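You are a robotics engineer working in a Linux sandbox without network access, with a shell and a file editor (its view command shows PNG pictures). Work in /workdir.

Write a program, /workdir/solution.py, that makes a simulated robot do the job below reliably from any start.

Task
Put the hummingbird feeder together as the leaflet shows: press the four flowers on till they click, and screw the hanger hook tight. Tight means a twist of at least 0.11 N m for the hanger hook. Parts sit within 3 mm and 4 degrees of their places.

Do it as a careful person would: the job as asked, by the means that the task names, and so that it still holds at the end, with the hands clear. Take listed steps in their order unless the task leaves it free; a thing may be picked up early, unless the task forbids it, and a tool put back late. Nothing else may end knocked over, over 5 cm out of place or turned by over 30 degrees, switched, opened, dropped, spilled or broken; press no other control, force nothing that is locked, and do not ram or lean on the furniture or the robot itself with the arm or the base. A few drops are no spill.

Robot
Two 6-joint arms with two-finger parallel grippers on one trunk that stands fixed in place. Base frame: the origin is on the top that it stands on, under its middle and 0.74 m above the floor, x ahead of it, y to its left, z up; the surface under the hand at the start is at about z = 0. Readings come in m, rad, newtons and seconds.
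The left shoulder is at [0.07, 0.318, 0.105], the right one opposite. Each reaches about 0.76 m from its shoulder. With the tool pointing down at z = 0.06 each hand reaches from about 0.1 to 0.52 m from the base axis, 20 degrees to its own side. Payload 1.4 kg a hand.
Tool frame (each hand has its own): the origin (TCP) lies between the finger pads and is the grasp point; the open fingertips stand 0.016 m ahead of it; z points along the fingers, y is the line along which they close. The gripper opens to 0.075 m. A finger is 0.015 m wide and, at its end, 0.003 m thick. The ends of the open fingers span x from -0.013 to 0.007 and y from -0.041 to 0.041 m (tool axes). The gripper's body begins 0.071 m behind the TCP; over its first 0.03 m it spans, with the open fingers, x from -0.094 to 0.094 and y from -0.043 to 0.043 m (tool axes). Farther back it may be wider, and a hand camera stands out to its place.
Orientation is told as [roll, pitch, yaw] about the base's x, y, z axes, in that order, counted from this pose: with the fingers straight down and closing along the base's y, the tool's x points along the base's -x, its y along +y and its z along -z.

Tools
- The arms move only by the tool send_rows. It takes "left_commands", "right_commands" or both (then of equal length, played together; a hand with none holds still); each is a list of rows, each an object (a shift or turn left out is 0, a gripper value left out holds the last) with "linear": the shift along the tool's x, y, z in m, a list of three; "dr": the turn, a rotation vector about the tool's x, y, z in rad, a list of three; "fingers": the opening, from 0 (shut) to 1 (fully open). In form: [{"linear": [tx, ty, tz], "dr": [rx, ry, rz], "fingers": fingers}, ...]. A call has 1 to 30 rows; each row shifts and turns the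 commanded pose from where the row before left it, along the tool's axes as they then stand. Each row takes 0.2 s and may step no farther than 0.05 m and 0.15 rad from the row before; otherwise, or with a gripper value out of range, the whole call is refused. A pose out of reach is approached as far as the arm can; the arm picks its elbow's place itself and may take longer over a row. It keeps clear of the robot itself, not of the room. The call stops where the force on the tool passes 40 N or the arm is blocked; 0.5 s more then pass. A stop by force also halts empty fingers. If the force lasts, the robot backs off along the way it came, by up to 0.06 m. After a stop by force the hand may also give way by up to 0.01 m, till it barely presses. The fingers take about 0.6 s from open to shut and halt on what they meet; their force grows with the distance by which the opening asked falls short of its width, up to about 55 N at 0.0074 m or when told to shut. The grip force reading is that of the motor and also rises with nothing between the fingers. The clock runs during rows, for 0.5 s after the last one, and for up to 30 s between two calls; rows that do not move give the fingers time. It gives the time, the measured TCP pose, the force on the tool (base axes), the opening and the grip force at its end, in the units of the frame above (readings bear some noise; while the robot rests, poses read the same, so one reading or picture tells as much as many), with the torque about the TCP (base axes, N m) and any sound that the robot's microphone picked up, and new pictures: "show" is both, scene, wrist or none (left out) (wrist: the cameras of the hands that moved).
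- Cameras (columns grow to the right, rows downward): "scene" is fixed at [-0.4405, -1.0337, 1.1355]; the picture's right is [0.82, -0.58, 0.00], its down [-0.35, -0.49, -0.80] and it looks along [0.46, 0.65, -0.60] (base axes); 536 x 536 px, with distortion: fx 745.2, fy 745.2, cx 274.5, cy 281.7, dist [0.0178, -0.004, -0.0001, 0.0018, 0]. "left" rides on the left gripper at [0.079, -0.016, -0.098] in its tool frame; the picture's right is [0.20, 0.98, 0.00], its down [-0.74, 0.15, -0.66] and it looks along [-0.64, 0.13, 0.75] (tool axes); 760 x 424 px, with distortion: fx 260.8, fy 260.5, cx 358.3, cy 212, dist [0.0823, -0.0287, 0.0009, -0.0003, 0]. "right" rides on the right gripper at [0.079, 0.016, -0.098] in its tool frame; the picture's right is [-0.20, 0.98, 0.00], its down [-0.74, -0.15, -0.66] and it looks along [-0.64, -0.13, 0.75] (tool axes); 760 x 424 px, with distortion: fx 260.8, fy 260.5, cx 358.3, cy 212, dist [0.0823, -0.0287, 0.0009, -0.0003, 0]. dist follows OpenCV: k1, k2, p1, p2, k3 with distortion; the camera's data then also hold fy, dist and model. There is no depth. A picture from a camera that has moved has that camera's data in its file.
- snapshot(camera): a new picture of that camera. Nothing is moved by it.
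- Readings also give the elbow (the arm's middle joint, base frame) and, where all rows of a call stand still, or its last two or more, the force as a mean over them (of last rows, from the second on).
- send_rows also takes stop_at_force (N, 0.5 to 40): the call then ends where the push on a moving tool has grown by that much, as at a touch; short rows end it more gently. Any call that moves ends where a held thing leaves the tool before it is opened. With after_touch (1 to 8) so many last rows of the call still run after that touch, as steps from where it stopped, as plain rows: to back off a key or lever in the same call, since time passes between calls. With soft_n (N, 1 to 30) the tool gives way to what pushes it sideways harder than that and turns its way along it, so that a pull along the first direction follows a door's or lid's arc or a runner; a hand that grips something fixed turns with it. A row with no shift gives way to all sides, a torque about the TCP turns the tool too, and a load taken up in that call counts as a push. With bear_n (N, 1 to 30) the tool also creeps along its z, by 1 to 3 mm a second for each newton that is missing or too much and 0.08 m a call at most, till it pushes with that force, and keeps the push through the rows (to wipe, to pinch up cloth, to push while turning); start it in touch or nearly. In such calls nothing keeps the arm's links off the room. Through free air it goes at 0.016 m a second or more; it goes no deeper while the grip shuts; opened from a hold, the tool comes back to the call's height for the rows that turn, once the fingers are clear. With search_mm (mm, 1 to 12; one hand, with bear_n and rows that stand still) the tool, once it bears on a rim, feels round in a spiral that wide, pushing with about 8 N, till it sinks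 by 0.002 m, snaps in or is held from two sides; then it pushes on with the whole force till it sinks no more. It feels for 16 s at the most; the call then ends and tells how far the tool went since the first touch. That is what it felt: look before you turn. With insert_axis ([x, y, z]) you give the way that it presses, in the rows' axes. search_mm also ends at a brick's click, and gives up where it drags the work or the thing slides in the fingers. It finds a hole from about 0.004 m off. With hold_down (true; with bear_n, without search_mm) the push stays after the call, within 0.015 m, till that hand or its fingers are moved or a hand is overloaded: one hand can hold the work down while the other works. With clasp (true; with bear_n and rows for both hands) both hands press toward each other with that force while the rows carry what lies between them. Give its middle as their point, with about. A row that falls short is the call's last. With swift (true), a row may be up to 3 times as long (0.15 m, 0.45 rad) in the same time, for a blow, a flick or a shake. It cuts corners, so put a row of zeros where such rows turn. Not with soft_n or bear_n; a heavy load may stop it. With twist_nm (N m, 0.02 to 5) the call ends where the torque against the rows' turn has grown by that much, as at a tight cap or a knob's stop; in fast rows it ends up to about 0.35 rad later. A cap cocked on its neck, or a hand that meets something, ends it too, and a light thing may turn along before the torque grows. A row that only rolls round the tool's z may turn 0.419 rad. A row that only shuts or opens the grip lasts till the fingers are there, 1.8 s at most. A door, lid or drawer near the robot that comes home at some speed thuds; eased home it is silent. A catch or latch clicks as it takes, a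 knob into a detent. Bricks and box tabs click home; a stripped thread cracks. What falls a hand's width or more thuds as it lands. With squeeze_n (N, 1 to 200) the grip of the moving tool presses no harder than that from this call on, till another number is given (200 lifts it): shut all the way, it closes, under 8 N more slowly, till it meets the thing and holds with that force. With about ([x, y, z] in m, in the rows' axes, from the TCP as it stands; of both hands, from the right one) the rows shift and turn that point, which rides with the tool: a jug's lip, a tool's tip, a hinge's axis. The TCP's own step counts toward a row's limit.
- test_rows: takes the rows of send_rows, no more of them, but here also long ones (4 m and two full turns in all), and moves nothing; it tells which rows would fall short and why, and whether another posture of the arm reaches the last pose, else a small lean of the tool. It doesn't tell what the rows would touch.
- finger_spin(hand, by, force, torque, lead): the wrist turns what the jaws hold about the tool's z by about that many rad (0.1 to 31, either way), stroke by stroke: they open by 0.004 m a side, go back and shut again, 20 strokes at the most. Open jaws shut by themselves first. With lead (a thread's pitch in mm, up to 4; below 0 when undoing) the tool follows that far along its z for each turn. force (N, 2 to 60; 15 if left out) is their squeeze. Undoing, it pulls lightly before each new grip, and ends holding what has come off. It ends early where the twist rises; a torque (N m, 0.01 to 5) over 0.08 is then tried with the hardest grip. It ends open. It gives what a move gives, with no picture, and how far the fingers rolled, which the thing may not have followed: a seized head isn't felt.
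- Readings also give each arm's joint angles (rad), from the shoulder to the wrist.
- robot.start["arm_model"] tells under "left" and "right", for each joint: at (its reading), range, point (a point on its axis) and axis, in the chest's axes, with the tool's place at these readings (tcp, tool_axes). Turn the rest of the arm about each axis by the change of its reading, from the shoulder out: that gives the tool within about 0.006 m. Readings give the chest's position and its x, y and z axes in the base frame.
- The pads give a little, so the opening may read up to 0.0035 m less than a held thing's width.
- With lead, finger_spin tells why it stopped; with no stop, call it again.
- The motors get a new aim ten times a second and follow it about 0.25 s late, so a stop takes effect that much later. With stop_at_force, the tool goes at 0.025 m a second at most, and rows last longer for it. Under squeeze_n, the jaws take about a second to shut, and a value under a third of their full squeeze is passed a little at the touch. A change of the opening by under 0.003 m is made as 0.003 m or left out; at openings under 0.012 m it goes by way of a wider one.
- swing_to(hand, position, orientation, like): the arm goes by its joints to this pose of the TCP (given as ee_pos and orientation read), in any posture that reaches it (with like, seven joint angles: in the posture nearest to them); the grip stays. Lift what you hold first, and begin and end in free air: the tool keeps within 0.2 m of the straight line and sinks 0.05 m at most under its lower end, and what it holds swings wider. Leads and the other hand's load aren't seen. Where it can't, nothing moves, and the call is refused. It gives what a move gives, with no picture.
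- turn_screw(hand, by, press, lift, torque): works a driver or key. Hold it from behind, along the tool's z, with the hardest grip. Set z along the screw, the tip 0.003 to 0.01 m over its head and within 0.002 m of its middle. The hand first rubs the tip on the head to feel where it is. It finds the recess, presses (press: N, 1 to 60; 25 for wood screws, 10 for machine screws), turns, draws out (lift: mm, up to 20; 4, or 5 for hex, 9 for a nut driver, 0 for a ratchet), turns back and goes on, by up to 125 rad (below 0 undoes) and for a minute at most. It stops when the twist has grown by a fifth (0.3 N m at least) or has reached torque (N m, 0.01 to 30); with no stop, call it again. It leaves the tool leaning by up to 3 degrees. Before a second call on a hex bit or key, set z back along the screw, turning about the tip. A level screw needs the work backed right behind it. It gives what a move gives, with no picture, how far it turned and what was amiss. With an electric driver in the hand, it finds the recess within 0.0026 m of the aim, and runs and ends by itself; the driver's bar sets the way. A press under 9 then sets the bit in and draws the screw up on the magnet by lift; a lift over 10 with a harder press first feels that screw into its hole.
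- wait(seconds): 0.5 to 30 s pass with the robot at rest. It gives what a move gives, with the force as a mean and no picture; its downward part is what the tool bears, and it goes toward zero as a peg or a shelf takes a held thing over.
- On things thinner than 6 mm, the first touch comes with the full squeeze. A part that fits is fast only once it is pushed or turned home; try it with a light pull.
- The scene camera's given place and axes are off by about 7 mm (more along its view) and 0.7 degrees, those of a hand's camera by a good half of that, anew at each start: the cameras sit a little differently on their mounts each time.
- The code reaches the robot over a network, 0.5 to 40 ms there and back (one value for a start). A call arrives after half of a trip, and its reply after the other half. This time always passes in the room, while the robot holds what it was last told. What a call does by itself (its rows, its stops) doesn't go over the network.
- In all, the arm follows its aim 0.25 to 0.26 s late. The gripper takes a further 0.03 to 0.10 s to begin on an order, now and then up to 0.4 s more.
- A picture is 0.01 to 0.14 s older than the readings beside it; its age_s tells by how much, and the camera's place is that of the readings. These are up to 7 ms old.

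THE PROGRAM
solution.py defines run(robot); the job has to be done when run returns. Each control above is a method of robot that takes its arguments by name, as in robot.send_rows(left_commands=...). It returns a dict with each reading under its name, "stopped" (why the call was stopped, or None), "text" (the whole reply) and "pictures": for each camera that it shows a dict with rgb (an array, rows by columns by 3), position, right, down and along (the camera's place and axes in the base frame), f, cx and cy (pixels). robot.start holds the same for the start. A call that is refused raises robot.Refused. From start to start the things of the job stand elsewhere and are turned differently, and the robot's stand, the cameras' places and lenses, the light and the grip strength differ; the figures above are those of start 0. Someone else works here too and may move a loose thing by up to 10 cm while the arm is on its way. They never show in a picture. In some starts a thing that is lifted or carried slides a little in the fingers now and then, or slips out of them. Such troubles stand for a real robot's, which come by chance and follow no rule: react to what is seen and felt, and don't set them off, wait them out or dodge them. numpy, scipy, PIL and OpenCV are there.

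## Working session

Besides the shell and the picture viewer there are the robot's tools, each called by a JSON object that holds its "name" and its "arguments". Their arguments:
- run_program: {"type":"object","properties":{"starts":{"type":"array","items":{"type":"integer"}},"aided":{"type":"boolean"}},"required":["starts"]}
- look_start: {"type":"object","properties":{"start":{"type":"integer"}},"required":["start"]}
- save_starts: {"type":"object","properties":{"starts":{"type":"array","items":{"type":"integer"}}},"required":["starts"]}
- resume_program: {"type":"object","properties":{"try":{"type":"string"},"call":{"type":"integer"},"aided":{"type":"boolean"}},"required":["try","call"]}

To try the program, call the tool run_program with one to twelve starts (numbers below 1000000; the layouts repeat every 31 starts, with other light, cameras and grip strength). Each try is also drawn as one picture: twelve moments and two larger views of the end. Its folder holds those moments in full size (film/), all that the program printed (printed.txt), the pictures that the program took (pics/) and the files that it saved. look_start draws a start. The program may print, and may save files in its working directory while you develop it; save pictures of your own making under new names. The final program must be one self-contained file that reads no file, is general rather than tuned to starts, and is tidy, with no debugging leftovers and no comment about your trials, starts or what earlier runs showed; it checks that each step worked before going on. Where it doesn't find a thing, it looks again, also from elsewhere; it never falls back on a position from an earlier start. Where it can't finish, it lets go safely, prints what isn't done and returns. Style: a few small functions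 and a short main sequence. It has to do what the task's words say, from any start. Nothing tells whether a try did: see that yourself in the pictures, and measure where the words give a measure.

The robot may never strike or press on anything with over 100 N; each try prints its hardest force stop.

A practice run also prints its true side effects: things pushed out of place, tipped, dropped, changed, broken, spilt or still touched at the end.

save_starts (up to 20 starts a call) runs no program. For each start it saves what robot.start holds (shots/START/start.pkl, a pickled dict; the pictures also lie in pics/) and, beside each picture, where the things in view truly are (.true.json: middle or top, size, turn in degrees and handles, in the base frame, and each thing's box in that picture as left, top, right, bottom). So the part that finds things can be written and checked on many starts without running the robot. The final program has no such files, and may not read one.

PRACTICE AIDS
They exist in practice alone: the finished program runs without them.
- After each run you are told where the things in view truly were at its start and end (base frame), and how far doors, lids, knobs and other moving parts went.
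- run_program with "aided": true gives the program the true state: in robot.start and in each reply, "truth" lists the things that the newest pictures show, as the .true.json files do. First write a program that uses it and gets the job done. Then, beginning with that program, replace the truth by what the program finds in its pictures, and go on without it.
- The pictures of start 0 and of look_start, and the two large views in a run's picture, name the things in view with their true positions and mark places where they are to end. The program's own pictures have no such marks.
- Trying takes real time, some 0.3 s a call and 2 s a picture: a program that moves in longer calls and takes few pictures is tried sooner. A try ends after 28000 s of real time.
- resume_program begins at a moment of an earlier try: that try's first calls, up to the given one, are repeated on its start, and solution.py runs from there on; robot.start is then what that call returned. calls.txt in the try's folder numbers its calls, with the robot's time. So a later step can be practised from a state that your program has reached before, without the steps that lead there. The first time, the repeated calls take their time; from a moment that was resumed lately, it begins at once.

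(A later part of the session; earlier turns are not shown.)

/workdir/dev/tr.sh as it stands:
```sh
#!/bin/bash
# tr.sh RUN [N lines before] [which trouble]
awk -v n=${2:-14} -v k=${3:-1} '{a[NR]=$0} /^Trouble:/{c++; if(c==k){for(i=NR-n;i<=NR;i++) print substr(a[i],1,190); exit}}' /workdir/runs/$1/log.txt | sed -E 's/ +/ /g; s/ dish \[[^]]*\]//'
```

{"name": "run_program", "arguments": {"starts": [110,121,122,117,116,105,95,93,99,100,108,113], "aided": true}}

```text
start 110: the program ran to its end; ended at 1093 s after 766 calls; force stops 0; side effects: none; picture: runs/037_start110/film.png
truly, at the start (base frame, m): nectar dish middle [0.38, -0.289, 0.048], turned 32.0 degrees; perch ring middle [0.34, -0.058, 0.006], turned -93.0 degrees; feeder cover middle [0.191, -0.664, 0.015], turned -152.0 degrees; ant moat middle [0.28, 0.172, 0.013], turned -107.0 degrees; feeder flower middle [0.242, -0.238, 0.008], turned 143.0 degrees; feeder flower middle [0.135, -0.261, 0.008], turned 60.0 degrees; feeder flower middle [0.227, -0.488, 0.008], turned -66.0 degrees; feeder flower middle [0.227, -0.388, 0.008], turned 174.0 degrees; hanger hook middle [0.211, -0.12, 0.009], turned -109.0 degrees; yellow plant label middle [0.441, 0.3, 0.03], turned -90.0 degrees; purple pot middle [0.352, 0.312, 0.037], turned -90.0 degrees; pink plant label middle [0.439, 0.34, 0.03], turned -90.0 degrees; purple plant label middle [0.439, 0.38, 0.03], turned -90.0 degrees; label stand middle [0.44, 0.36, 0.011], turned -90.0 degrees; yellow pot middle [0.352, 0.4, 0.037], turned -90.0 degrees; blue plant label middle [0.439, 0.42, 0.03], turned -90.0 degrees
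truly, at the end (base frame, m): nectar dish middle [0.36, -0.295, 0.048], turned 9.0 degrees; perch ring middle [0.36, -0.296, 0.024], turned -174.0 degrees; feeder cover middle [0.36, -0.296, 0.049], turned -98.0 degrees; ant moat middle [0.36, -0.296, 0.077], turned 157.0 degrees; feeder flower middle [0.332, -0.257, 0.054], turned 84.0 degrees; feeder flower middle [0.399, -0.267, 0.054], turned 144.0 degrees; feeder flower middle [0.389, -0.334, 0.054], turned -16.0 degrees; feeder flower middle [0.322, -0.325, 0.054], turned -100.0 degrees; hanger hook middle [0.36, -0.295, 0.149], turned -62.0 degrees; blue pot middle [0.265, 0.312, 0.037], turned -90.0 degrees; pink pot middle [0.265, 0.4, 0.037], turned -90.0 degrees; yellow pot middle [0.352, 0.4, 0.037], turned -90.0 degrees; pink plant label middle [0.439, 0.34, 0.03], turned -90.0 degrees; purple plant label middle [0.439, 0.38, 0.03], turned -90.0 degrees; yellow plant label middle [0.441, 0.3, 0.03], turned -90.0 degrees; blue plant label middle [0.439, 0.42, 0.03], turned -90.0 degrees
p0@77 p1@141 p2@183 p3@224 p4@263 <the feeder flower is out of reach.> trouble@304 p4@385 p5@426 p6@488 p7@531 p8@637 | The feeder is put together.

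start 121: the program ran to its end; ended at 870 s after 573 calls; force stops 0; side effects: none; picture: runs/037_start121/film.png
truly, at the start (base frame, m): nectar dish middle [0.385, -0.332, 0.048], turned 74.0 degrees; perch ring middle [0.326, -0.043, 0.006], turned -98.0 degrees; feeder cover middle [0.119, -0.499, 0.015], turned -24.0 degrees; ant moat middle [0.281, 0.229, 0.013], turned 95.0 degrees; feeder flower middle [0.335, -0.488, 0.008], turned -132.0 degrees; feeder flower middle [0.134, -0.238, 0.008], turned -83.0 degrees; feeder flower middle [0.164, -0.647, 0.008], turned 98.0 degrees; feeder flower middle [0.262, -0.364, 0.008], turned 89.0 degrees; hanger hook middle [0.218, 0.086, 0.009], turned 56.0 degrees; yellow plant label middle [0.441, 0.3, 0.03], turned -90.0 degrees; purple pot middle [0.352, 0.312, 0.037], turned -90.0 degrees; pink plant label middle [0.439, 0.34, 0.03], turned -90.0 degrees; purple plant label middle [0.439, 0.38, 0.03], turned -90.0 degrees; label stand middle [0.44, 0.36, 0.011], turned -90.0 degrees; yellow pot middle [0.352, 0.4, 0.037], turned -90.0 degrees; blue plant label middle [0.439, 0.42, 0.03], turned -90.0 degrees
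truly, at the end (base frame, m): nectar dish middle [0.366, -0.325, 0.048], turned 57.0 degrees; perch ring middle [0.365, -0.325, 0.024], turned 179.0 degrees; feeder cover middle [0.365, -0.325, 0.05], turned 34.0 degrees; ant moat middle [0.366, -0.325, 0.077], turned 84.0 degrees; feeder flower middle [0.412, -0.334, 0.054], turned -98.0 degrees; feeder flower middle [0.375, -0.278, 0.054], turned 3.0 degrees; feeder flower middle [0.356, -0.372, 0.054], turned 88.0 degrees; feeder flower middle [0.318, -0.315, 0.054], turned 88.0 degrees; hanger hook middle [0.366, -0.325, 0.149], turned 130.0 degrees; blue pot middle [0.265, 0.312, 0.037], turned -90.0 degrees; pink pot middle [0.265, 0.4, 0.037], turned -90.0 degrees; purple pot middle [0.352, 0.312, 0.037], turned -90.0 degrees; yellow pot middle [0.352, 0.4, 0.037], turned -90.0 degrees; pink plant label middle [0.439, 0.34, 0.03], turned -90.0 degrees; purple plant label middle [0.439, 0.38, 0.03], turned -90.0 degrees; yellow plant label middle [0.441, 0.3, 0.03], turned -90.0 degrees
p0@72 p1@109 p2@150 p3@189 p4@226 p5@264 p6@302 p7@371 p8@449 | The feeder is put together.

start 122: the program ran to its end; ended at 838 s after 558 calls; force stops 0; side effects: none; picture: runs/037_start122/film.png
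truly, at the start (base frame, m): nectar dish middle [0.307, -0.22, 0.048], turned 62.0 degrees; perch ring middle [0.308, 0.002, 0.006], turned -87.0 degrees; feeder cover middle [0.411, -0.469, 0.015], turned 3.0 degrees; ant moat middle [0.065, -0.089, 0.013], turned -171.0 degrees; feeder flower middle [0.148, -0.248, 0.008], turned -89.0 degrees; feeder flower middle [0.174, -0.451, 0.008], turned 106.0 degrees; feeder flower middle [0.294, -0.484, 0.008], turned 34.0 degrees; hanger hook middle [0.367, 0.19, 0.011], turned -42.0 degrees; yellow plant label middle [0.391, 0.35, 0.03], turned -90.0 degrees; pink plant label middle [0.389, 0.39, 0.03], turned -90.0 degrees; purple pot middle [0.302, 0.362, 0.037], turned -90.0 degrees; hook block middle [0.416, 0.186, 0.01], turned -102.0 degrees; purple plant label middle [0.389, 0.43, 0.03], turned -90.0 degrees; label stand middle [0.39, 0.41, 0.011], turned -90.0 degrees; blue plant label middle [0.389, 0.47, 0.03], turned -90.0 degrees; yellow pot middle [0.302, 0.45, 0.037], turned -90.0 degrees
truly, at the end (base frame, m): nectar dish middle [0.29, -0.229, 0.048], turned 50.0 degrees; perch ring middle [0.289, -0.228, 0.024], turned -94.0 degrees; feeder cover middle [0.289, -0.229, 0.05], turned 16.0 degrees; ant moat middle [0.29, -0.228, 0.077], turned 36.0 degrees; feeder flower middle [0.247, -0.206, 0.054], turned -103.0 degrees; feeder flower middle [0.312, -0.187, 0.054], turned -112.0 degrees; feeder flower middle [0.266, -0.271, 0.054], turned 66.0 degrees; feeder flower middle [0.331, -0.252, 0.054], turned 69.0 degrees; hanger hook middle [0.29, -0.229, 0.149], turned 160.0 degrees; blue pot middle [0.215, 0.362, 0.037], turned -90.0 degrees; purple pot middle [0.302, 0.362, 0.037], turned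 -90.0 degrees; pink pot middle [0.215, 0.45, 0.037], turned -90.0 degrees; yellow pot middle [0.302, 0.45, 0.037], turned -90.0 degrees; purple plant label middle [0.389, 0.43, 0.03], turned -90.0 degrees; blue plant label middle [0.389, 0.47, 0.03], turned -90.0 degrees; label stand middle [0.39, 0.41, 0.011], turned -90.0 degrees
p0@72 p1@110 p2@152 p3@200 p4@238 p5@279 p6@319 p7@361 p8@436 | The feeder is put together.

start 117: the program ran to its end; ended at 1861 s after 1301 calls; force stops 4, the hardest at 52 N; side effects: none; picture: runs/037_start117/film.png
truly, at the start (base frame, m): nectar dish middle [0.345, -0.071, 0.048], turned -91.0 degrees; perch ring middle [0.565, -0.049, 0.006], turned -176.0 degrees; feeder cover middle [0.167, -0.059, 0.015], turned 173.0 degrees; ant moat middle [0.675, 0.158, 0.013], turned 139.0 degrees; feeder flower middle [0.35, 0.17, 0.008], turned -47.0 degrees; feeder flower middle [0.23, 0.217, 0.008], turned -68.0 degrees; feeder flower middle [0.269, 0.114, 0.008], turned 175.0 degrees; feeder flower middle [0.339, 0.055, 0.008], turned 30.0 degrees; hanger hook middle [0.762, -0.139, 0.012], turned -169.0 degrees; feeder leaflet middle [0.589, -0.238, 0.146], turned -168.0 degrees
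truly, at the end (base frame, m): nectar dish middle [0.347, -0.075, 0.048], turned -91.0 degrees; perch ring middle [0.347, -0.075, 0.024], turned -165.0 degrees; feeder cover middle [0.348, -0.075, 0.05], turned 100.0 degrees; ant moat middle [0.675, 0.158, 0.013], turned 139.0 degrees; feeder flower middle [0.34, 0.177, 0.008], turned -47.0 degrees; feeder flower middle [0.23, 0.217, 0.008], turned -68.0 degrees; feeder flower middle [0.32, -0.115, 0.054], turned 162.0 degrees; feeder flower middle [0.308, -0.048, 0.054], turned 73.0 degrees; hanger hook middle [0.774, -0.137, 0.013], turned -169.0 degrees; feeder leaflet middle [0.602, -0.255, 0.146], turned -163.0 degrees
truly, parts that move: side window handle turns from 0 (shut) to 90 (open) degrees: 0 at the start, 0 to 0 on the way, 0 at the end
p0@136 p1@203 p2@244 p3@335 <the feeder flower does not go on.> trouble@533 p3@684 <the feeder flower does not go on.> trouble@866 p3@1012 p4@1054 <the feeder flower does not go on.> trouble@1197 | KeyboardInterrupt: call limit

start 116: the program ran to its end; ended at 972 s after 643 calls; force stops 0; side effects: none; picture: runs/037_start116/film.png
truly, at the start (base frame, m): nectar dish middle [0.379, 0.207, 0.048], turned -97.0 degrees; perch ring middle [0.379, 0.422, 0.006], turned -1.0 degrees; feeder cover middle [0.396, 0.018, 0.015], turned 101.0 degrees; ant moat middle [0.208, 0.353, 0.013], turned 117.0 degrees; feeder flower middle [0.272, -0.041, 0.008], turned -176.0 degrees; feeder flower middle [0.204, -0.066, 0.008], turned 112.0 degrees; feeder flower middle [0.231, 0.133, 0.008], turned 147.0 degrees; feeder flower middle [0.095, 0.04, 0.008], turned -66.0 degrees; hanger hook middle [0.564, 0.593, 0.009], turned -29.0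 degrees; feeder leaflet middle [0.624, 0.298, 0.133], turned -89.0 degrees; hook block middle [0.513, 0.595, 0.01], turned -54.0 degrees
truly, at the end (base frame, m): nectar dish middle [0.379, 0.226, 0.048], turned -128.0 degrees; perch ring middle [0.378, 0.225, 0.024], turned -59.0 degrees; feeder cover middle [0.378, 0.226, 0.05], turned 115.0 degrees; ant moat middle [0.378, 0.226, 0.077], turned 98.0 degrees; feeder flower middle [0.423, 0.209, 0.054], turned -152.0 degrees; feeder flower middle [0.394, 0.271, 0.054], turned 62.0 degrees; feeder flower middle [0.333, 0.243, 0.054], turned 178.0 degrees; feeder flower middle [0.361, 0.181, 0.054], turned -84.0 degrees; hanger hook middle [0.379, 0.226, 0.149], turned -75.0 degrees; feeder leaflet middle [0.624, 0.298, 0.133], turned -89.0 degrees
truly, parts that move: side window handle turns from 0 (shut) to 90 (open) degrees: 0 at the start, 0 to 0 on the way, 0 at the end
p0@140 p1@182 p2@224 p3@261 p4@304 p5@341 p6@392 p7@431 p8@511 | The feeder is put together.

start 105: the program ran to its end; ended at 1004 s after 649 calls; force stops 0; side effects: none; picture: runs/037_start105/film.png
truly, at the start (base frame, m): nectar dish middle [0.299, 0.154, 0.048], turned -147.0 degrees; perch ring middle [0.37, 0.377, 0.006], turned -136.0 degrees; feeder cover middle [0.14, -0.117, 0.015], turned -110.0 degrees; ant moat middle [0.594, 0.426, 0.013], turned 94.0 degrees; feeder flower middle [0.166, 0.247, 0.008], turned 76.0 degrees; feeder flower middle [0.265, -0.002, 0.008], turned 88.0 degrees; feeder flower middle [0.207, 0.055, 0.008], turned 28.0 degrees; feeder flower middle [0.011, 0.101, 0.008], turned 30.0 degrees; hanger hook middle [0.723, 0.411, 0.012], turned -30.0 degrees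; hook block middle [0.659, 0.368, 0.01], turned -129.0 degrees; feeder leaflet middle [0.621, 0.044, 0.133], turned -139.0 degrees; blue pot middle [0.691, 0.599, 0.037], turned -135.0 degrees; purple pot middle [0.752, 0.537, 0.037], turned -135.0 degrees
truly, at the end (base frame, m): nectar dish middle [0.275, 0.158, 0.048], turned -172.0 degrees; perch ring middle [0.275, 0.158, 0.024], turned 154.0 degrees; feeder cover middle [0.276, 0.158, 0.05], turned -58.0 degrees; ant moat middle [0.276, 0.158, 0.077], turned 24.0 degrees; feeder flower middle [0.266, 0.111, 0.054], turned -43.0 degrees; feeder flower middle [0.229, 0.169, 0.054], turned 94.0 degrees; feeder flower middle [0.287, 0.205, 0.054], turned -116.0 degrees; feeder flower middle [0.323, 0.148, 0.054], turned 112.0 degrees; hanger hook middle [0.275, 0.158, 0.149], turned 104.0 degrees; side window handle middle [0.414, -0.405, 0.537], turned to 0.0 degrees (shut 0.0, open 90.0)
truly, parts that move: side window handle turns from 0 (shut) to 90 (open) degrees: 0 at the start, 0 to 0 on the way, 0 at the end; side window casement turns from 0 (shut) to 80 (open) degrees: 0 at the start, 0 to 0 on the way, 0 at the end
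p0@117 p1@155 p2@195 p3@236 p4@279 p5@318 p6@373 p7@412 p8@523 | The feeder is put together.

start 95: the program ran to its end; ended at 1100 s after 664 calls; force stops 0; side effects: none; picture: runs/037_start95/film.png
truly, at the start (base frame, m): nectar dish middle [0.168, 0.067, 0.048], turned -114.0 degrees; perch ring middle [0.303, 0.4, 0.006], turned -87.0 degrees; feeder cover middle [0.475, -0.063, 0.015], turned 7.0 degrees; ant moat middle [0.367, 0.64, 0.013], turned 11.0 degrees; feeder flower middle [0.398, -0.181, 0.008], turned -32.0 degrees; feeder flower middle [0.145, 0.227, 0.008], turned 84.0 degrees; feeder flower middle [0.3, -0.037, 0.008], turned 26.0 degrees; feeder flower middle [0.192, -0.124, 0.008], turned -75.0 degrees; hanger hook middle [0.282, 0.329, 0.014], turned -167.0 degrees; feeder leaflet middle [0.581, 0.257, 0.133], turned -93.0 degrees; hook block middle [0.395, 0.565, 0.01], turned -90.0 degrees
truly, at the end (base frame, m): nectar dish middle [0.229, 0.089, 0.048], turned -99.0 degrees; perch ring middle [0.219, 0.092, 0.039], turned -144.0 degrees; feeder cover middle [0.475, -0.063, 0.015], turned 7.0 degrees; ant moat middle [0.367, 0.64, 0.013], turned 11.0 degrees; feeder flower middle [0.398, -0.181, 0.008], turned -32.0 degrees; feeder flower middle [0.145, 0.227, 0.008], turned 84.0 degrees; feeder flower middle [0.3, -0.037, 0.008], turned 26.0 degrees; feeder flower middle [0.192, -0.124, 0.008], turned -75.0 degrees; hanger hook middle [0.354, 0.186, 0.009], turned 176.0 degrees; hook block middle [0.395, 0.565, 0.01], turned -90.0 degrees; feeder leaflet middle [0.581, 0.257, 0.133], turned -93.0 degrees
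p0@75 <the perch ring does not sit right.> trouble@191 p0@328 <the perch ring is not where it was.> trouble@347 p0@484 <the perch ring is not where it was.> trouble@504 p0@640 <the perch ring is not where it was.> trouble@661 | Not done: fitting the perch ring, fitting the feeder cover, fitting the feeder flower, fitting the feeder flower, fitting the feeder flower, fitting t

start 93: the program ran to its end; ended at 1012 s after 678 calls; force stops 0; side effects: none; picture: runs/037_start93/film.png
truly, at the start (base frame, m): nectar dish middle [0.377, 0.218, 0.048], turned 145.0 degrees; perch ring middle [0.338, 0.47, 0.006], turned -88.0 degrees; feeder cover middle [0.48, -0.08, 0.015], turned 178.0 degrees; ant moat middle [0.181, 0.349, 0.013], turned 2.0 degrees; feeder flower middle [0.213, 0.255, 0.008], turned -163.0 degrees; feeder flower middle [0.177, 0.188, 0.008], turned -66.0 degrees; feeder flower middle [0.193, -0.134, 0.008], turned -8.0 degrees; feeder flower middle [0.368, 0.082, 0.008], turned -72.0 degrees; hanger hook middle [0.359, 0.55, 0.019], turned 76.0 degrees; blue pot middle [0.265, 0.812, 0.037], turned -90.0 degrees; hook block middle [0.395, 0.615, 0.01], turned -90.0 degrees; pink pot middle [0.265, 0.9, 0.037], turned -90.0 degrees; yellow plant label middle [0.441, 0.8, 0.03], turned -90.0 degrees; yellow pot middle [0.352, 0.9, 0.037], turned -90.0 degrees; pink plant label middle [0.439, 0.84, 0.03], turned -90.0 degrees; label stand middle [0.44, 0.86, 0.011], turned -90.0 degrees
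truly, at the end (base frame, m): nectar dish middle [0.349, 0.231, 0.048], turned -23.0 degrees; perch ring middle [0.349, 0.231, 0.024], turned 107.0 degrees; feeder cover middle [0.35, 0.23, 0.049], turned 52.0 degrees; ant moat middle [0.349, 0.231, 0.077], turned -69.0 degrees; feeder flower middle [0.356, 0.183, 0.054], turned 98.0 degrees; feeder flower middle [0.344, 0.278, 0.054], turned 47.0 degrees; feeder flower middle [0.302, 0.224, 0.054], turned -103.0 degrees; feeder flower middle [0.397, 0.236, 0.054], turned 167.0 degrees; hanger hook middle [0.349, 0.231, 0.149], turned 125.0 degrees; hook block middle [0.395, 0.615, 0.01], turned -90.0 degrees; feeder leaflet middle [0.61, 0.303, 0.133], turned -90.0 degrees
p0@78 p1@145 p2@186 p3@226 p4@265 p5@304 p6@344 p7@384 p8@500 | The feeder is put together.

start 99: the program ran to its end; ended at 889 s after 595 calls; force stops 0; side effects: none; picture: runs/037_start99/film.png
truly, at the start (base frame, m): nectar dish middle [0.359, 0.12, 0.048], turned 87.0 degrees; perch ring middle [0.328, 0.388, 0.006], turned -7.0 degrees; feeder cover middle [0.403, -0.125, 0.015], turned 90.0 degrees; ant moat middle [0.249, 0.579, 0.013], turned 134.0 degrees; feeder flower middle [0.196, -0.016, 0.008], turned -102.0 degrees; feeder flower middle [0.282, -0.045, 0.008], turned 137.0 degrees; feeder flower middle [0.189, -0.077, 0.008], turned 75.0 degrees; hanger hook middle [0.388, 0.483, 0.016], turned -27.0 degrees; feeder leaflet middle [0.572, 0.263, 0.133], turned -88.0 degrees; hook block middle [0.398, 0.557, 0.01], turned -113.0 degrees
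truly, at the end (base frame, m): nectar dish middle [0.345, 0.139, 0.048], turned 36.0 degrees; perch ring middle [0.346, 0.139, 0.024], turned -129.0 degrees; feeder cover middle [0.344, 0.139, 0.05], turned 85.0 degrees; ant moat middle [0.345, 0.139, 0.077], turned -27.0 degrees; feeder flower middle [0.308, 0.108, 0.054], turned -145.0 degrees; feeder flower middle [0.381, 0.17, 0.054], turned 109.0 degrees; feeder flower middle [0.314, 0.176, 0.054], turned 146.0 degrees; feeder flower middle [0.375, 0.102, 0.054], turned 102.0 degrees; hanger hook middle [0.345, 0.139, 0.149], turned -82.0 degrees; hook block middle [0.4, 0.564, 0.01], turned -117.0 degrees; feeder leaflet middle [0.572, 0.263, 0.133], turned -88.0 degrees
p0@79 p1@145 p2@189 p3@228 p4@273 p5@311 p6@350 p7@389 p8@471 | The feeder is put together.

start 100: the program ran to its end; ended at 888 s after 577 calls; force stops 0; side effects: none; picture: runs/037_start100/film.png
truly, at the start (base frame, m): nectar dish middle [0.255, 0.057, 0.048], turned -99.0 degrees; perch ring middle [0.388, 0.263, 0.006], turned -85.0 degrees; feeder cover middle [0.378, -0.264, 0.015], turned 100.0 degrees; ant moat middle [0.062, 0.098, 0.013], turned 92.0 degrees; feeder flower middle [0.458, 0.09, 0.008], turned -45.0 degrees; feeder flower middle [0.405, -0.122, 0.008], turned 19.0 degrees; feeder flower middle [0.395, -0.053, 0.008], turned 138.0 degrees; feeder flower middle [0.107, -0.051, 0.008], turned -104.0 degrees; hanger hook middle [0.469, 0.21, 0.014], turned 48.0 degrees; hook block middle [0.395, 0.415, 0.01], turned -90.0 degrees; feeder leaflet middle [0.609, 0.191, 0.133], turned -90.0 degrees; yellow plant label middle [0.441, 0.6, 0.03], turned -90.0 degrees; purple pot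 middle [0.352, 0.612, 0.037], turned -90.0 degrees; pink plant label middle [0.439, 0.64, 0.03], turned -90.0 degrees; label stand middle [0.44, 0.66, 0.011], turned -90.0 degrees; purple plant label middle [0.439, 0.68, 0.03], turned -90.0 degrees
truly, at the end (base frame, m): nectar dish middle [0.246, 0.077, 0.048], turned -118.0 degrees; perch ring middle [0.246, 0.078, 0.024], turned -141.0 degrees; feeder cover middle [0.246, 0.077, 0.05], turned 163.0 degrees; ant moat middle [0.246, 0.077, 0.077], turned -64.0 degrees; feeder flower middle [0.268, 0.035, 0.054], turned -99.0 degrees; feeder flower middle [0.288, 0.1, 0.054], turned 45.0 degrees; feeder flower middle [0.203, 0.054, 0.054], turned 152.0 degrees; feeder flower middle [0.223, 0.119, 0.054], turned 170.0 degrees; hanger hook middle [0.246, 0.077, 0.149], turned 86.0 degrees; hook block middle [0.395, 0.415, 0.01], turned -90.0 degrees; yellow plant label middle [0.441, 0.6, 0.03], turned -90.0 degrees; feeder leaflet middle [0.609, 0.191, 0.133], turned -90.0 degrees
p0@70 p1@135 p2@178 p3@219 p4@260 p5@298 p6@338 p7@378 p8@453 | The feeder is put together.

start 108: the program ran to its end; ended at 883 s after 592 calls; force stops 0; side effects: none; picture: runs/037_start108/film.png
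truly, at the start (base frame, m): nectar dish middle [0.359, 0.138, 0.048], turned -175.0 degrees; perch ring middle [0.36, 0.405, 0.006], turned -90.0 degrees; feeder cover middle [0.448, -0.063, 0.015], turned -152.0 degrees; feeder flower middle [0.206, 0.399, 0.008], turned 108.0 degrees; feeder flower middle [0.29, -0.117, 0.008], turned 54.0 degrees; feeder flower middle [0.24, 0.066, 0.008], turned -48.0 degrees; feeder flower middle [0.134, -0.031, 0.008], turned 125.0 degrees; hanger hook middle [0.308, 0.427, 0.019], turned 158.0 degrees; feeder leaflet middle [0.592, 0.329, 0.133], turned -86.0 degrees; hook block middle [0.395, 0.565, 0.01], turned -90.0 degrees
truly, at the end (base frame, m): nectar dish middle [0.351, 0.17, 0.048], turned 140.0 degrees; perch ring middle [0.352, 0.17, 0.024], turned 165.0 degrees; feeder cover middle [0.352, 0.171, 0.05], turned 109.0 degrees; ant moat middle [0.352, 0.171, 0.077], turned 166.0 degrees; feeder flower middle [0.331, 0.128, 0.054], turned 1.0 degrees; feeder flower middle [0.373, 0.215, 0.054], turned 4.0 degrees; feeder flower middle [0.309, 0.192, 0.054], turned 81.0 degrees; feeder flower middle [0.395, 0.151, 0.054], turned 165.0 degrees; hanger hook middle [0.351, 0.17, 0.149], turned -113.0 degrees; hook block middle [0.395, 0.565, 0.01], turned -90.0 degrees; feeder leaflet middle [0.592, 0.329, 0.133], turned -86.0 degrees
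p0@78 p1@140 p2@180 p3@221 p4@260 p5@299 p6@337 p7@377 p8@456 | The feeder is put together.

start 113: the program ran to its end; ended at 945 s after 614 calls; force stops 0; side effects: none; picture: runs/037_start113/film.png
truly, at the start (base frame, m): nectar dish middle [0.289, 0.101, 0.048], turned -95.0 degrees; perch ring middle [0.253, 0.305, 0.006], turned -89.0 degrees; feeder cover middle [0.427, -0.152, 0.015], turned -157.0 degrees; feeder flower middle [0.267, -0.168, 0.008], turned 113.0 degrees; feeder flower middle [0.062, 0.111, 0.008], turned 108.0 degrees; feeder flower middle [0.229, -0.083, 0.008], turned -74.0 degrees; feeder flower middle [0.08, -0.021, 0.008], turned -160.0 degrees; hanger hook middle [0.355, 0.295, 0.014], turned 39.0 degrees; feeder leaflet middle [0.562, 0.216, 0.133], turned -88.0 degrees; hook block middle [0.345, 0.515, 0.01], turned -90.0 degrees; yellow plant label middle [0.391, 0.7, 0.03], turned -90.0 degrees
truly, at the end (base frame, m): nectar dish middle [0.283, 0.115, 0.048], turned -110.0 degrees; perch ring middle [0.284, 0.115, 0.024], turned 149.0 degrees; feeder cover middle [0.284, 0.116, 0.05], turned -103.0 degrees; ant moat middle [0.284, 0.115, 0.077], turned 148.0 degrees; feeder flower middle [0.31, 0.075, 0.054], turned 121.0 degrees; feeder flower middle [0.324, 0.141, 0.054], turned 135.0 degrees; feeder flower middle [0.258, 0.156, 0.054], turned -70.0 degrees; feeder flower middle [0.243, 0.09, 0.054], turned 86.0 degrees; hanger hook middle [0.283, 0.115, 0.149], turned -81.0 degrees; hook block middle [0.345, 0.515, 0.01], turned -90.0 degrees; feeder leaflet middle [0.562, 0.216, 0.133], turned -88.0 degrees
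p0@73 p1@135 p2@177 p3@217 p4@256 p5@296 p6@336 p7@377 p8@488 | The feeder is put together.
```

```bash
cd /workdir; dev/tr.sh 037_start95 50 1 | cut -c1-150; awk '/^Trouble/{c++} c==1' runs/037_start95/log.txt | cut -c1-150 | head -30
```

```text
 [85 152s] down 27 e[0.1 0.3 0.3] 0.4d f[-1 1 3] w23.5 
 [86 153s] down 13 e[-0.3 -0.5 -0.5] 0.3d f[0 0 3] w23.5 
 [87 155s] down 0 e[-0.2 -0.5 4.1] 0.4d f[0 0 7] w23.5 
 [88 156s] down -3 e[-0. -0.9 7. ] 0.5d f[ 0 1 10] w23.5 
 [89 157s] shut e[-0.5 -1.6 2.7] 0.8d f[ 0 0 10] w2.9 | true z -7 tilt 89
 held 0.88 [ 2. 1.3 0.6 -317. -7.4 -147. ]
 held 0.84 [ 0.1 0.1 0.3 1382.7 44.8 636.6]
 [98 169s] down 13 e[-0.4 -0.4 -1.1] 0.2d f[2 0 3] w2.9 | true z 20 tilt 87
 [99 170s] down -3 e[ 0.5 -0.1 -0.1] 0.5d f[ 1 -1 3] w2.9 | true z 5 tilt 87
 awkward 1.7
 take nectar dish left cost 0.60 pitch 10 [ 1.13 -0.03 2.01 1. 1.58 0.05] 0.04
 vantage [-0.04 0. 0. ] [-0.87 -0.84 -0.76]
 spot nectar dish 0.7 0.7 [ 0.7 -2.7 2.8]
 [113 188s] down 26 e[0.8 0.1 1.1] 0.2d f[0 1 3] w40.1 
 [114 190s] down 13 e[0.1 1. 0.5] 0.2d f[1 0 4] w40.1 
 [115 191s] down 0 e[0.1 0.2 1.1] 0.1d f[2 1 4] w40.1 
 [116 192s] shut e[-0. -0.1 1. ] 0.2d f[1 0 4] w9.1 | true z 0 tilt 0 off [0 0] t0
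 held 0.56 [ 0. -0.2 -1.2 1.9 -28.3 26.7]
 held 0.91 [-0. 0.1 -0.2 -2.8 0.1 0.1]
 [126 203s] down 36 e[-1.7 1. -3. ] 0.5d f[ 0 -1 2] w9.1 | true z 27 tilt 2 off [0 0] t2
 [127 205s] down 23 e[-0.8 -0.8 0.3] 0.4d f[-1 0 2] w9.1 | true z 18 tilt 1 off [0 0] t1
 [128 206s] down 10 e[ 0.5 0.7 -0.2] 0.4d f[-2 -1 1] w9.1 | true z 5 tilt 1 off [0 0] t1
 [129 207s] down -3 e[-1.2 2.1 5. ] 0.8d f[-1 0 11] w9.1 | true z 0 tilt 0 off [0 0] t0
 take perch ring left cost 0.23 pitch 0 [ 0.02 0.03 2.24 0.89 1.56 -0.39] 0.021
 vantage [-0. -0.06 0. ] [-0.88 -0.78 -0.76]
 spot perch ring 0.96 0.96 [ 1.9 -0.1 1.2]
 [142 220s] down 28 e[ 2.2 -0.7 2.2] 0.7d f[ 1 -1 4] w20.4 
 [143 221s] down 14 e[ 1. -0.2 1.7] 0.4d f[ 0 -1 4] w20.4 
 [144 223s] down 0 e[ 0.5 -0.1 0.9] 0.3d f[ 0 -1 3] w20.4 
 [145 224s] shut e[ 0.7 -0.4 0.5] 0.3d f[ 1 -1 6] w4.3 | true z 0 tilt 0
 held 0.93 [-1. -0.5 -0.7 -1.8 1. 12.2]
 vantage [-0.04 -0. 0. ] [-0.72 -0.63 -0.53]
 held 0.73 [ 0.1 0.1 0.1 1.1 -2.2 1.5]
 spot nectar dish 0.62 0.62 [-11. 9.9 -4.1]
 held 0.8 [ 0. -0. -0.1 0.4 0.4 -0.2]
 spot nectar dish 0.43 0.43 [ 1. -3.5 -5.1]
 [159 242s] down 28 e[-1.1 1.1 2.3] 0.1d f[-1 0 4] w4.3 | true z 41 tilt 1 off [-11 8] t0
 [160 243s] down 20 e[-1.1 -0.4 5.6] 0.4d f[-3 0 8] w4.3 | true z 36 tilt 3 off [-11 7] t0
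 held 0.83 [ -0.1 0.1 -0.8 -8.2 -15.7 -0.8]
 spot nectar dish 0.46 0.46 [ 1.1 -2.9 -5.2]
 [165 248s] down 29 e[-1. 0.8 1.6] 0.3d f[ 0 -1 4] w4.3 | true z 41 tilt 1 off [-10 8] t0
 [166 249s] down 21 e[-1.7 -0.1 5. ] 0.5d f[-2 0 7] w4.3 | true z 36 tilt 3 off [-11 8] t0
 [167 250s] down 12 e[ 1.8 -4.9 3.8] 1.6d f[-2 0 6] w4.6 | true z 22 tilt 7 off [-8 3] t0
 [168 252s] down 4 e[ 2.9 -6.6 3.8] 2.7d f[-2 -1 7] w5.0 | true z 10 tilt 11 off [-8 3] t0
 [169 253s] down -4 e[ 3.9 -7.1 4.2] 3.4d f[ 0 -2 7] w5.5 | true z -2 tilt 15 off [-8 2] t0
 placed perch ring 0.27 [ 4.2 -3.7 3.7] tilt [-0.5 0.8]
 vantage [0. 0. 0.] [-0.93 -0.85 -0.73]
 placed perch ring 0.27 [ 3.9 -5. 4.2] tilt [-0.6 0.8]
 placed perch ring 0.08 [ 3.9 -0.9 1.9] tilt [-0. 0.2]
 placed perch ring 0.23 [ 2.5 -5.4 0.5] tilt [-1.1 0.3]
Trouble: the perch ring does not sit right.
Trouble: the perch ring does not sit right.
== checkpoint trouble call 191 t 270 cpu 39 real 466
    nectar dish [3.51]
    perch ring [0.2]
    feeder cover [4.93, 0.09]
found [('dish', 3.5), ('ring', 0.2), ('over', 4.9)]
    feeder flower [6.88, 5.35, 2.93, 2.62, 0.35, 0.17, 0.04]
    ant moat [3.09, 0.07, 0.05]
    hanger hook [1.8]
found [('dish', 3.5), ('ring', 0.2), ('over', 4.9), ('ower', 6.9), ('ower', 5.3), ('ower', 2.9), ('ower', 2.6), ('moat', 3.1), ('hook', 1.8)]
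    nectar dish [4.85]
    perch ring [0.46]
    feeder cover [12.15, 0.09]
found [('dish', 4.9), ('ring', 0.5), ('over', 12.2)]
    feeder flower [10.2, 8.9, 6.31, 5.64, 0.81, 0.33, 0.31]
    ant moat [5.7, 0.08, 0.11]
    hanger hook [2.95]
found [('dish', 4.9), ('ring', 0.5), ('over', 12.2), ('ower', 10.2), ('ower', 8.9), ('ower', 6.3), ('ower', 5.6), ('moat', 5.7), ('hook', 3.0)]
 dish [-11.  -6.];  ring [-4. -3.]; cover [-16. -10.]; lower [-5. -4.]; lower [-16.  -5.]; lower [-15.  -5.]; lower [-17. -12.];  moat [ 4. -9.];  hoo
== checkpoint p0 call 328 t 495 cpu 92 real 759
 awkward 0.0
 take perch ring left cost 0.92 pitch 0 [ 0.51 -0.11  2.37  0.9   1.56  0.67] 0.021
   vantage [-0.04 -0.06  0.04] [-0.72 -0.67 -0.64]
   spot perch ring 0.0 0.29 [-3.  -4.5 10.5]
   spot perch ring 0.0 0.25 [-1.9 -3.6  6.2]
   spot perch ring 0.0 0.28 [-1.4 -4.7  7.3]
```

```bash
cd /workdir; awk '/checkpoint p2/{c++} c>=1' runs/037_start117/log.txt | cut -c1-170 | sed -E 's/ +/ /g; s/ dish \[[^]]*\]//' | head -100 | grep -v "^ held\|^ spot feeder 0"
```

```text
== checkpoint p2 call 244 t 396 cpu 73 real 655
 awkward 0.0
 take feeder flower left cost 0.51 pitch 10 [ 0.77 0.4 1.74 0.83 1.46 -0.8 ] 0.05
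 vantage [0. 0. 0.] [-0.98 -0.9 -0.87]
 spot feeder flower 0.96 0.96 [ 0.5 -1.2 1.3]
 [256 412s] down 25 e[-5.9 0.5 -1.5] 0.7d f[ 0 -1 4] w50.0 stops so far: 1, the hardest at 52 N
 [257 413s] down 13 e[-2.5 2.6 -1.5] 1.0d f[-1 0 3] w50.0 stops so far: 1, the hardest at 52 N
 [258 414s] down 0 e[-3.2 2.3 -2.5] 1.2d f[-1 0 4] w50.0 stops so far: 1, the hardest at 52 N
 [259 415s] shut e[-1.3 1.1 -2.6] 0.7d f[0 0 6] w27.9 | true z 0 tilt 0 stops so far: 1, the hardest at 52 N
 vantage [-0. 0.06 0. ] [-0.77 -0.76 -0.74]
 [276 435s] down 6 e[-6.2 2.8 -0.6] 0.5d f[-4 3 5] w27.9 | true z 53 tilt 2 off [-6 4] t0 stops so far: 1, the hardest at 52 N
 [277 436s] down -4 e[-5.5 2.6 8.8] 0.9d f[-8 8 6] w27.9 | true z 53 tilt 2 off [-5 4] t0 stops so far: 1, the hardest at 52 N
 [283 443s] down 5 e[-6.8 5.3 2.9] 1.5d f[ 5 -9 6] w27.9 | true z 53 tilt 4 off [-3 4] t0 stops so far: 1, the hardest at 52 N
 [284 444s] down -4 e[-6.9 4.9 10.3] 1.5d f[-4 2 10] w27.9 | true z 53 tilt 3 off [-3 4] t0 stops so far: 1, the hardest at 52 N
 [290 451s] down 6 e[-5.7 6.2 1.7] 1.4d f[ 6 -9 4] w27.9 | true z 53 tilt 3 off [1 2] t0 stops so far: 1, the hardest at 52 N
 [291 452s] down -4 e[-3.9 3.9 9.4] 1.0d f[-5 4 5] w27.9 | true z 52 tilt 2 off [1 1] t0 stops so far: 1, the hardest at 52 N
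 [296 458s] down 5 e[-5.9 5.4 3.1] 1.7d f[ 3 -9 9] w27.9 | true z 53 tilt 3 off [0 3] t0 stops so far: 1, the hardest at 52 N
 [297 459s] down -4 e[-6.3 5.4 10.7] 1.4d f[ 0 -3 13] w27.9 | true z 53 tilt 3 off [0 3] t0 stops so far: 1, the hardest at 52 N
 [303 466s] down 10 e[-5.1 10.5 -1.5] 2.6d f[ 6 -6 7] w27.9 | true z 53 tilt 4 off [0 4] t0 stops so far: 1, the hardest at 52 N
 [304 467s] down 3 e[-4.4 2.6 2.1] 1.5d f[-6 10 1] w27.9 | true z 51 tilt 3 off [ 1 -1] t0 stops so far: 1, the hardest at 52 N
 [305 469s] down -4 e[-4.5 2.4 8.5] 1.4d f[-8 9 3] w27.9 | true z 51 tilt 3 off [ 1 -1] t0 stops so far: 1, the hardest at 52 N
 [312 476s] down 10 e[-6.3 5.4 -3.2] 2.0d f[ 2 -4 7] w27.9 | true z 52 tilt 3 off [3 0] t0 stops so far: 1, the hardest at 52 N
 [313 477s] down 3 e[-1.8 1.8 3.4] 0.8d f[-7 9 1] w27.9 | true z 53 tilt 2 off [ 7 -3] t0 stops so far: 1, the hardest at 52 N
 [314 479s] down -4 e[-1.5 0.5 10.6] 0.5d f[ 1 -4 14] w27.9 | true z 53 tilt 2 off [ 7 -3] t0 stops so far: 1, the hardest at 52 N
 vantage [-0.04 0.12 0. ] [-0.75 -0.74 -0.73]
 [327 495s] down 6 e[-2.5 -1.4 -1.5] 0.7d f[0 0 4] w27.9 | true z 51 tilt 1 off [-1 0] t0 stops so far: 1, the hardest at 52 N
 [328 496s] down -4 e[-2.6 -1.6 3.6] 1.0d f[ 2 -4 10] w27.9 | true z 46 tilt 2 off [0 0] t0 stops so far: 1, the hardest at 52 N
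 [329 498s] press 10 e[-0.3 -1. -1.6] 0.4d f[ 2 -3 14] w27.9 | true z 45 tilt 2 off [0 0] t0 heard: snap stops so far: 1, the hardest at 52 N
 placed feeder flower 0.97 [ 1. 3.4 -0. ] tilt [0.1 1.1]
 [335 506s] done e[0. 0. 0.] 0.0d f[ 1 -3 1] w75.0 | true z 46 tilt 0 off [-1 0] t0 stops so far: 1, the hardest at 52 N
== checkpoint p3 call 335 t 506 cpu 79 real 850
 awkward 0.0
 take feeder flower right cost 0.29 pitch 10 [1.13 0.75 1.15 0.99 1.55 0.14] 0.05
 vantage [0. 0. 0.] [-0.94 -0.85 -0.83]
 spot feeder flower 0.81 0.81 [ 1.4 -0.1 -0.4]
 [349 525s] down 25 e[ 0.5 -0.3 -0.5] 0.4d f[1 0 3] w49.8 stops so far: 1, the hardest at 52 N
 [350 526s] down 13 e[1.4 0.6 0.7] 0.3d f[1 0 3] w49.8 stops so far: 1, the hardest at 52 N
 [351 528s] down 0 e[ 1.1 -0.5 -0.4] 0.3d f[0 0 3] w49.8 stops so far: 1, the hardest at 52 N
 [352 528s] shut e[ 1.2 -0.5 -0.7] 0.2d f[-1 -4 4] w28.3 | true z 0 tilt 1 stops so far: 1, the hardest at 52 N
 vantage [-0. -0.06 0. ] [-0.82 -0.79 -0.76]
 [369 549s] down 13 e[ 0.1 -0.1 0.7] 0.3d f[1 0 3] w28.3 | true z 59 tilt 6 off [ 3 -1] t0 stops so far: 1, the hardest at 52 N
 [370 550s] down 5 e[-0.3 -0.2 2.8] 0.4d f[4 2 9] w28.3 | true z 52 tilt 6 off [ 3 -2] t0 stops so far: 1, the hardest at 52 N
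 [371 552s] down -4 e[ 0.2 -0.3 10.9] 0.4d f[ 3 3 15] w28.3 | true z 52 tilt 6 off [ 3 -2] t0 stops so far: 1, the hardest at 52 N
 [376 556s] down 13 e[1.9 0.6 1.4] 0.5d f[-6 -5 -1] w28.3 | true z 58 tilt 7 off [6 0] t0 stops so far: 1, the hardest at 52 N
 [377 558s] down 4 e[-0.2 -0.9 3.8] 0.2d f[2 1 8] w28.3 | true z 52 tilt 8 off [ 4 -2] t0 stops so far: 1, the hardest at 52 N
 [378 559s] down -4 e[-0.3 -0.6 11.7] 0.4d f[ 4 2 14] w28.3 | true z 52 tilt 8 off [ 4 -2] t0 stops so far: 1, the hardest at 52 N
 [383 564s] down 13 e[-1.2 0. 2.1] 0.2d f[0 1 4] w28.3 | true z 58 tilt 8 off [ 4 -2] t0 stops so far: 1, the hardest at 52 N
 [384 565s] down 5 e[-1.7 -0.1 4.2] 0.2d f[-1 0 7] w28.3 | true z 52 tilt 8 off [ 3 -2] t0 stops so far: 1, the hardest at 52 N
 [385 567s] down -4 e[-1.9 0.2 12.4] 0.1d f[ 2 4 15] w28.3 | true z 52 tilt 8 off [ 3 -2] t0 stops so far: 1, the hardest at 52 N
 [390 572s] down 15 e[-1.2 -2.5 0.4] 0.5d f[0 0 3] w28.3 | true z 56 tilt 9 off [ 5 -2] t0 stops so far: 1, the hardest at 52 N
 [391 573s] down 5 e[-0.1 -0.7 4.5] 0.4d f[ 3 2 11] w28.3 | true z 51 tilt 9 off [ 6 -1] t0 stops so far: 1, the hardest at 52 N
 [392 574s] down -4 e[-0.4 -0.8 13.1] 0.5d f[ 4 2 16] w28.3 | true z 51 tilt 9 off [ 6 -1] t0 stops so far: 1, the hardest at 52 N
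 [398 581s] down 13 e[-1. -0.9 0.1] 0.5d f[4 3 2] w28.3 | true z 55 tilt 9 off [ 3 -1] t0 stops so far: 1, the hardest at 52 N
 [399 582s] down 4 e[-1. -1.3 4.9] 0.4d f[0 1 8] w28.3 | true z 52 tilt 9 off [ 3 -1] t0 stops so far: 1, the hardest at 52 N
 [400 583s] down -4 e[-1.1 -1. 12.7] 0.3d f[ 1 0 14] w28.3 | true z 52 tilt 9 off [ 3 -1] t0 stops so far: 1, the hardest at 52 N
 [406 589s] down 14 e[-0.1 -0.1 0.3] 0.1d f[-1 1 3] w28.3 | true z 55 tilt 9 off [ 7 -1] t0 stops so far: 1, the hardest at 52 N
 [407 590s] down 5 e[ 0.1 -0.9 5.5] 0.1d f[ 1 2 10] w28.3 | true z 51 tilt 9 off [ 8 -2] t0 stops so far: 1, the hardest at 52 N
 [408 592s] down -4 e[ 0.2 -1.1 14. ] 0.2d f[ 4 3 17] w28.3 | true z 51 tilt 9 off [ 8 -2] t0 stops so far: 1, the hardest at 52 N
 vantage [ 0. -0.06 0. ] [-0.81 -0.76 -0.76]
 [421 606s] down 13 e[-0.1 0.4 -0.5] 0.5d f[0 0 3] w28.3 | true z 55 tilt 9 off [4 3] t0 stops so far: 1, the hardest at 52 N
```

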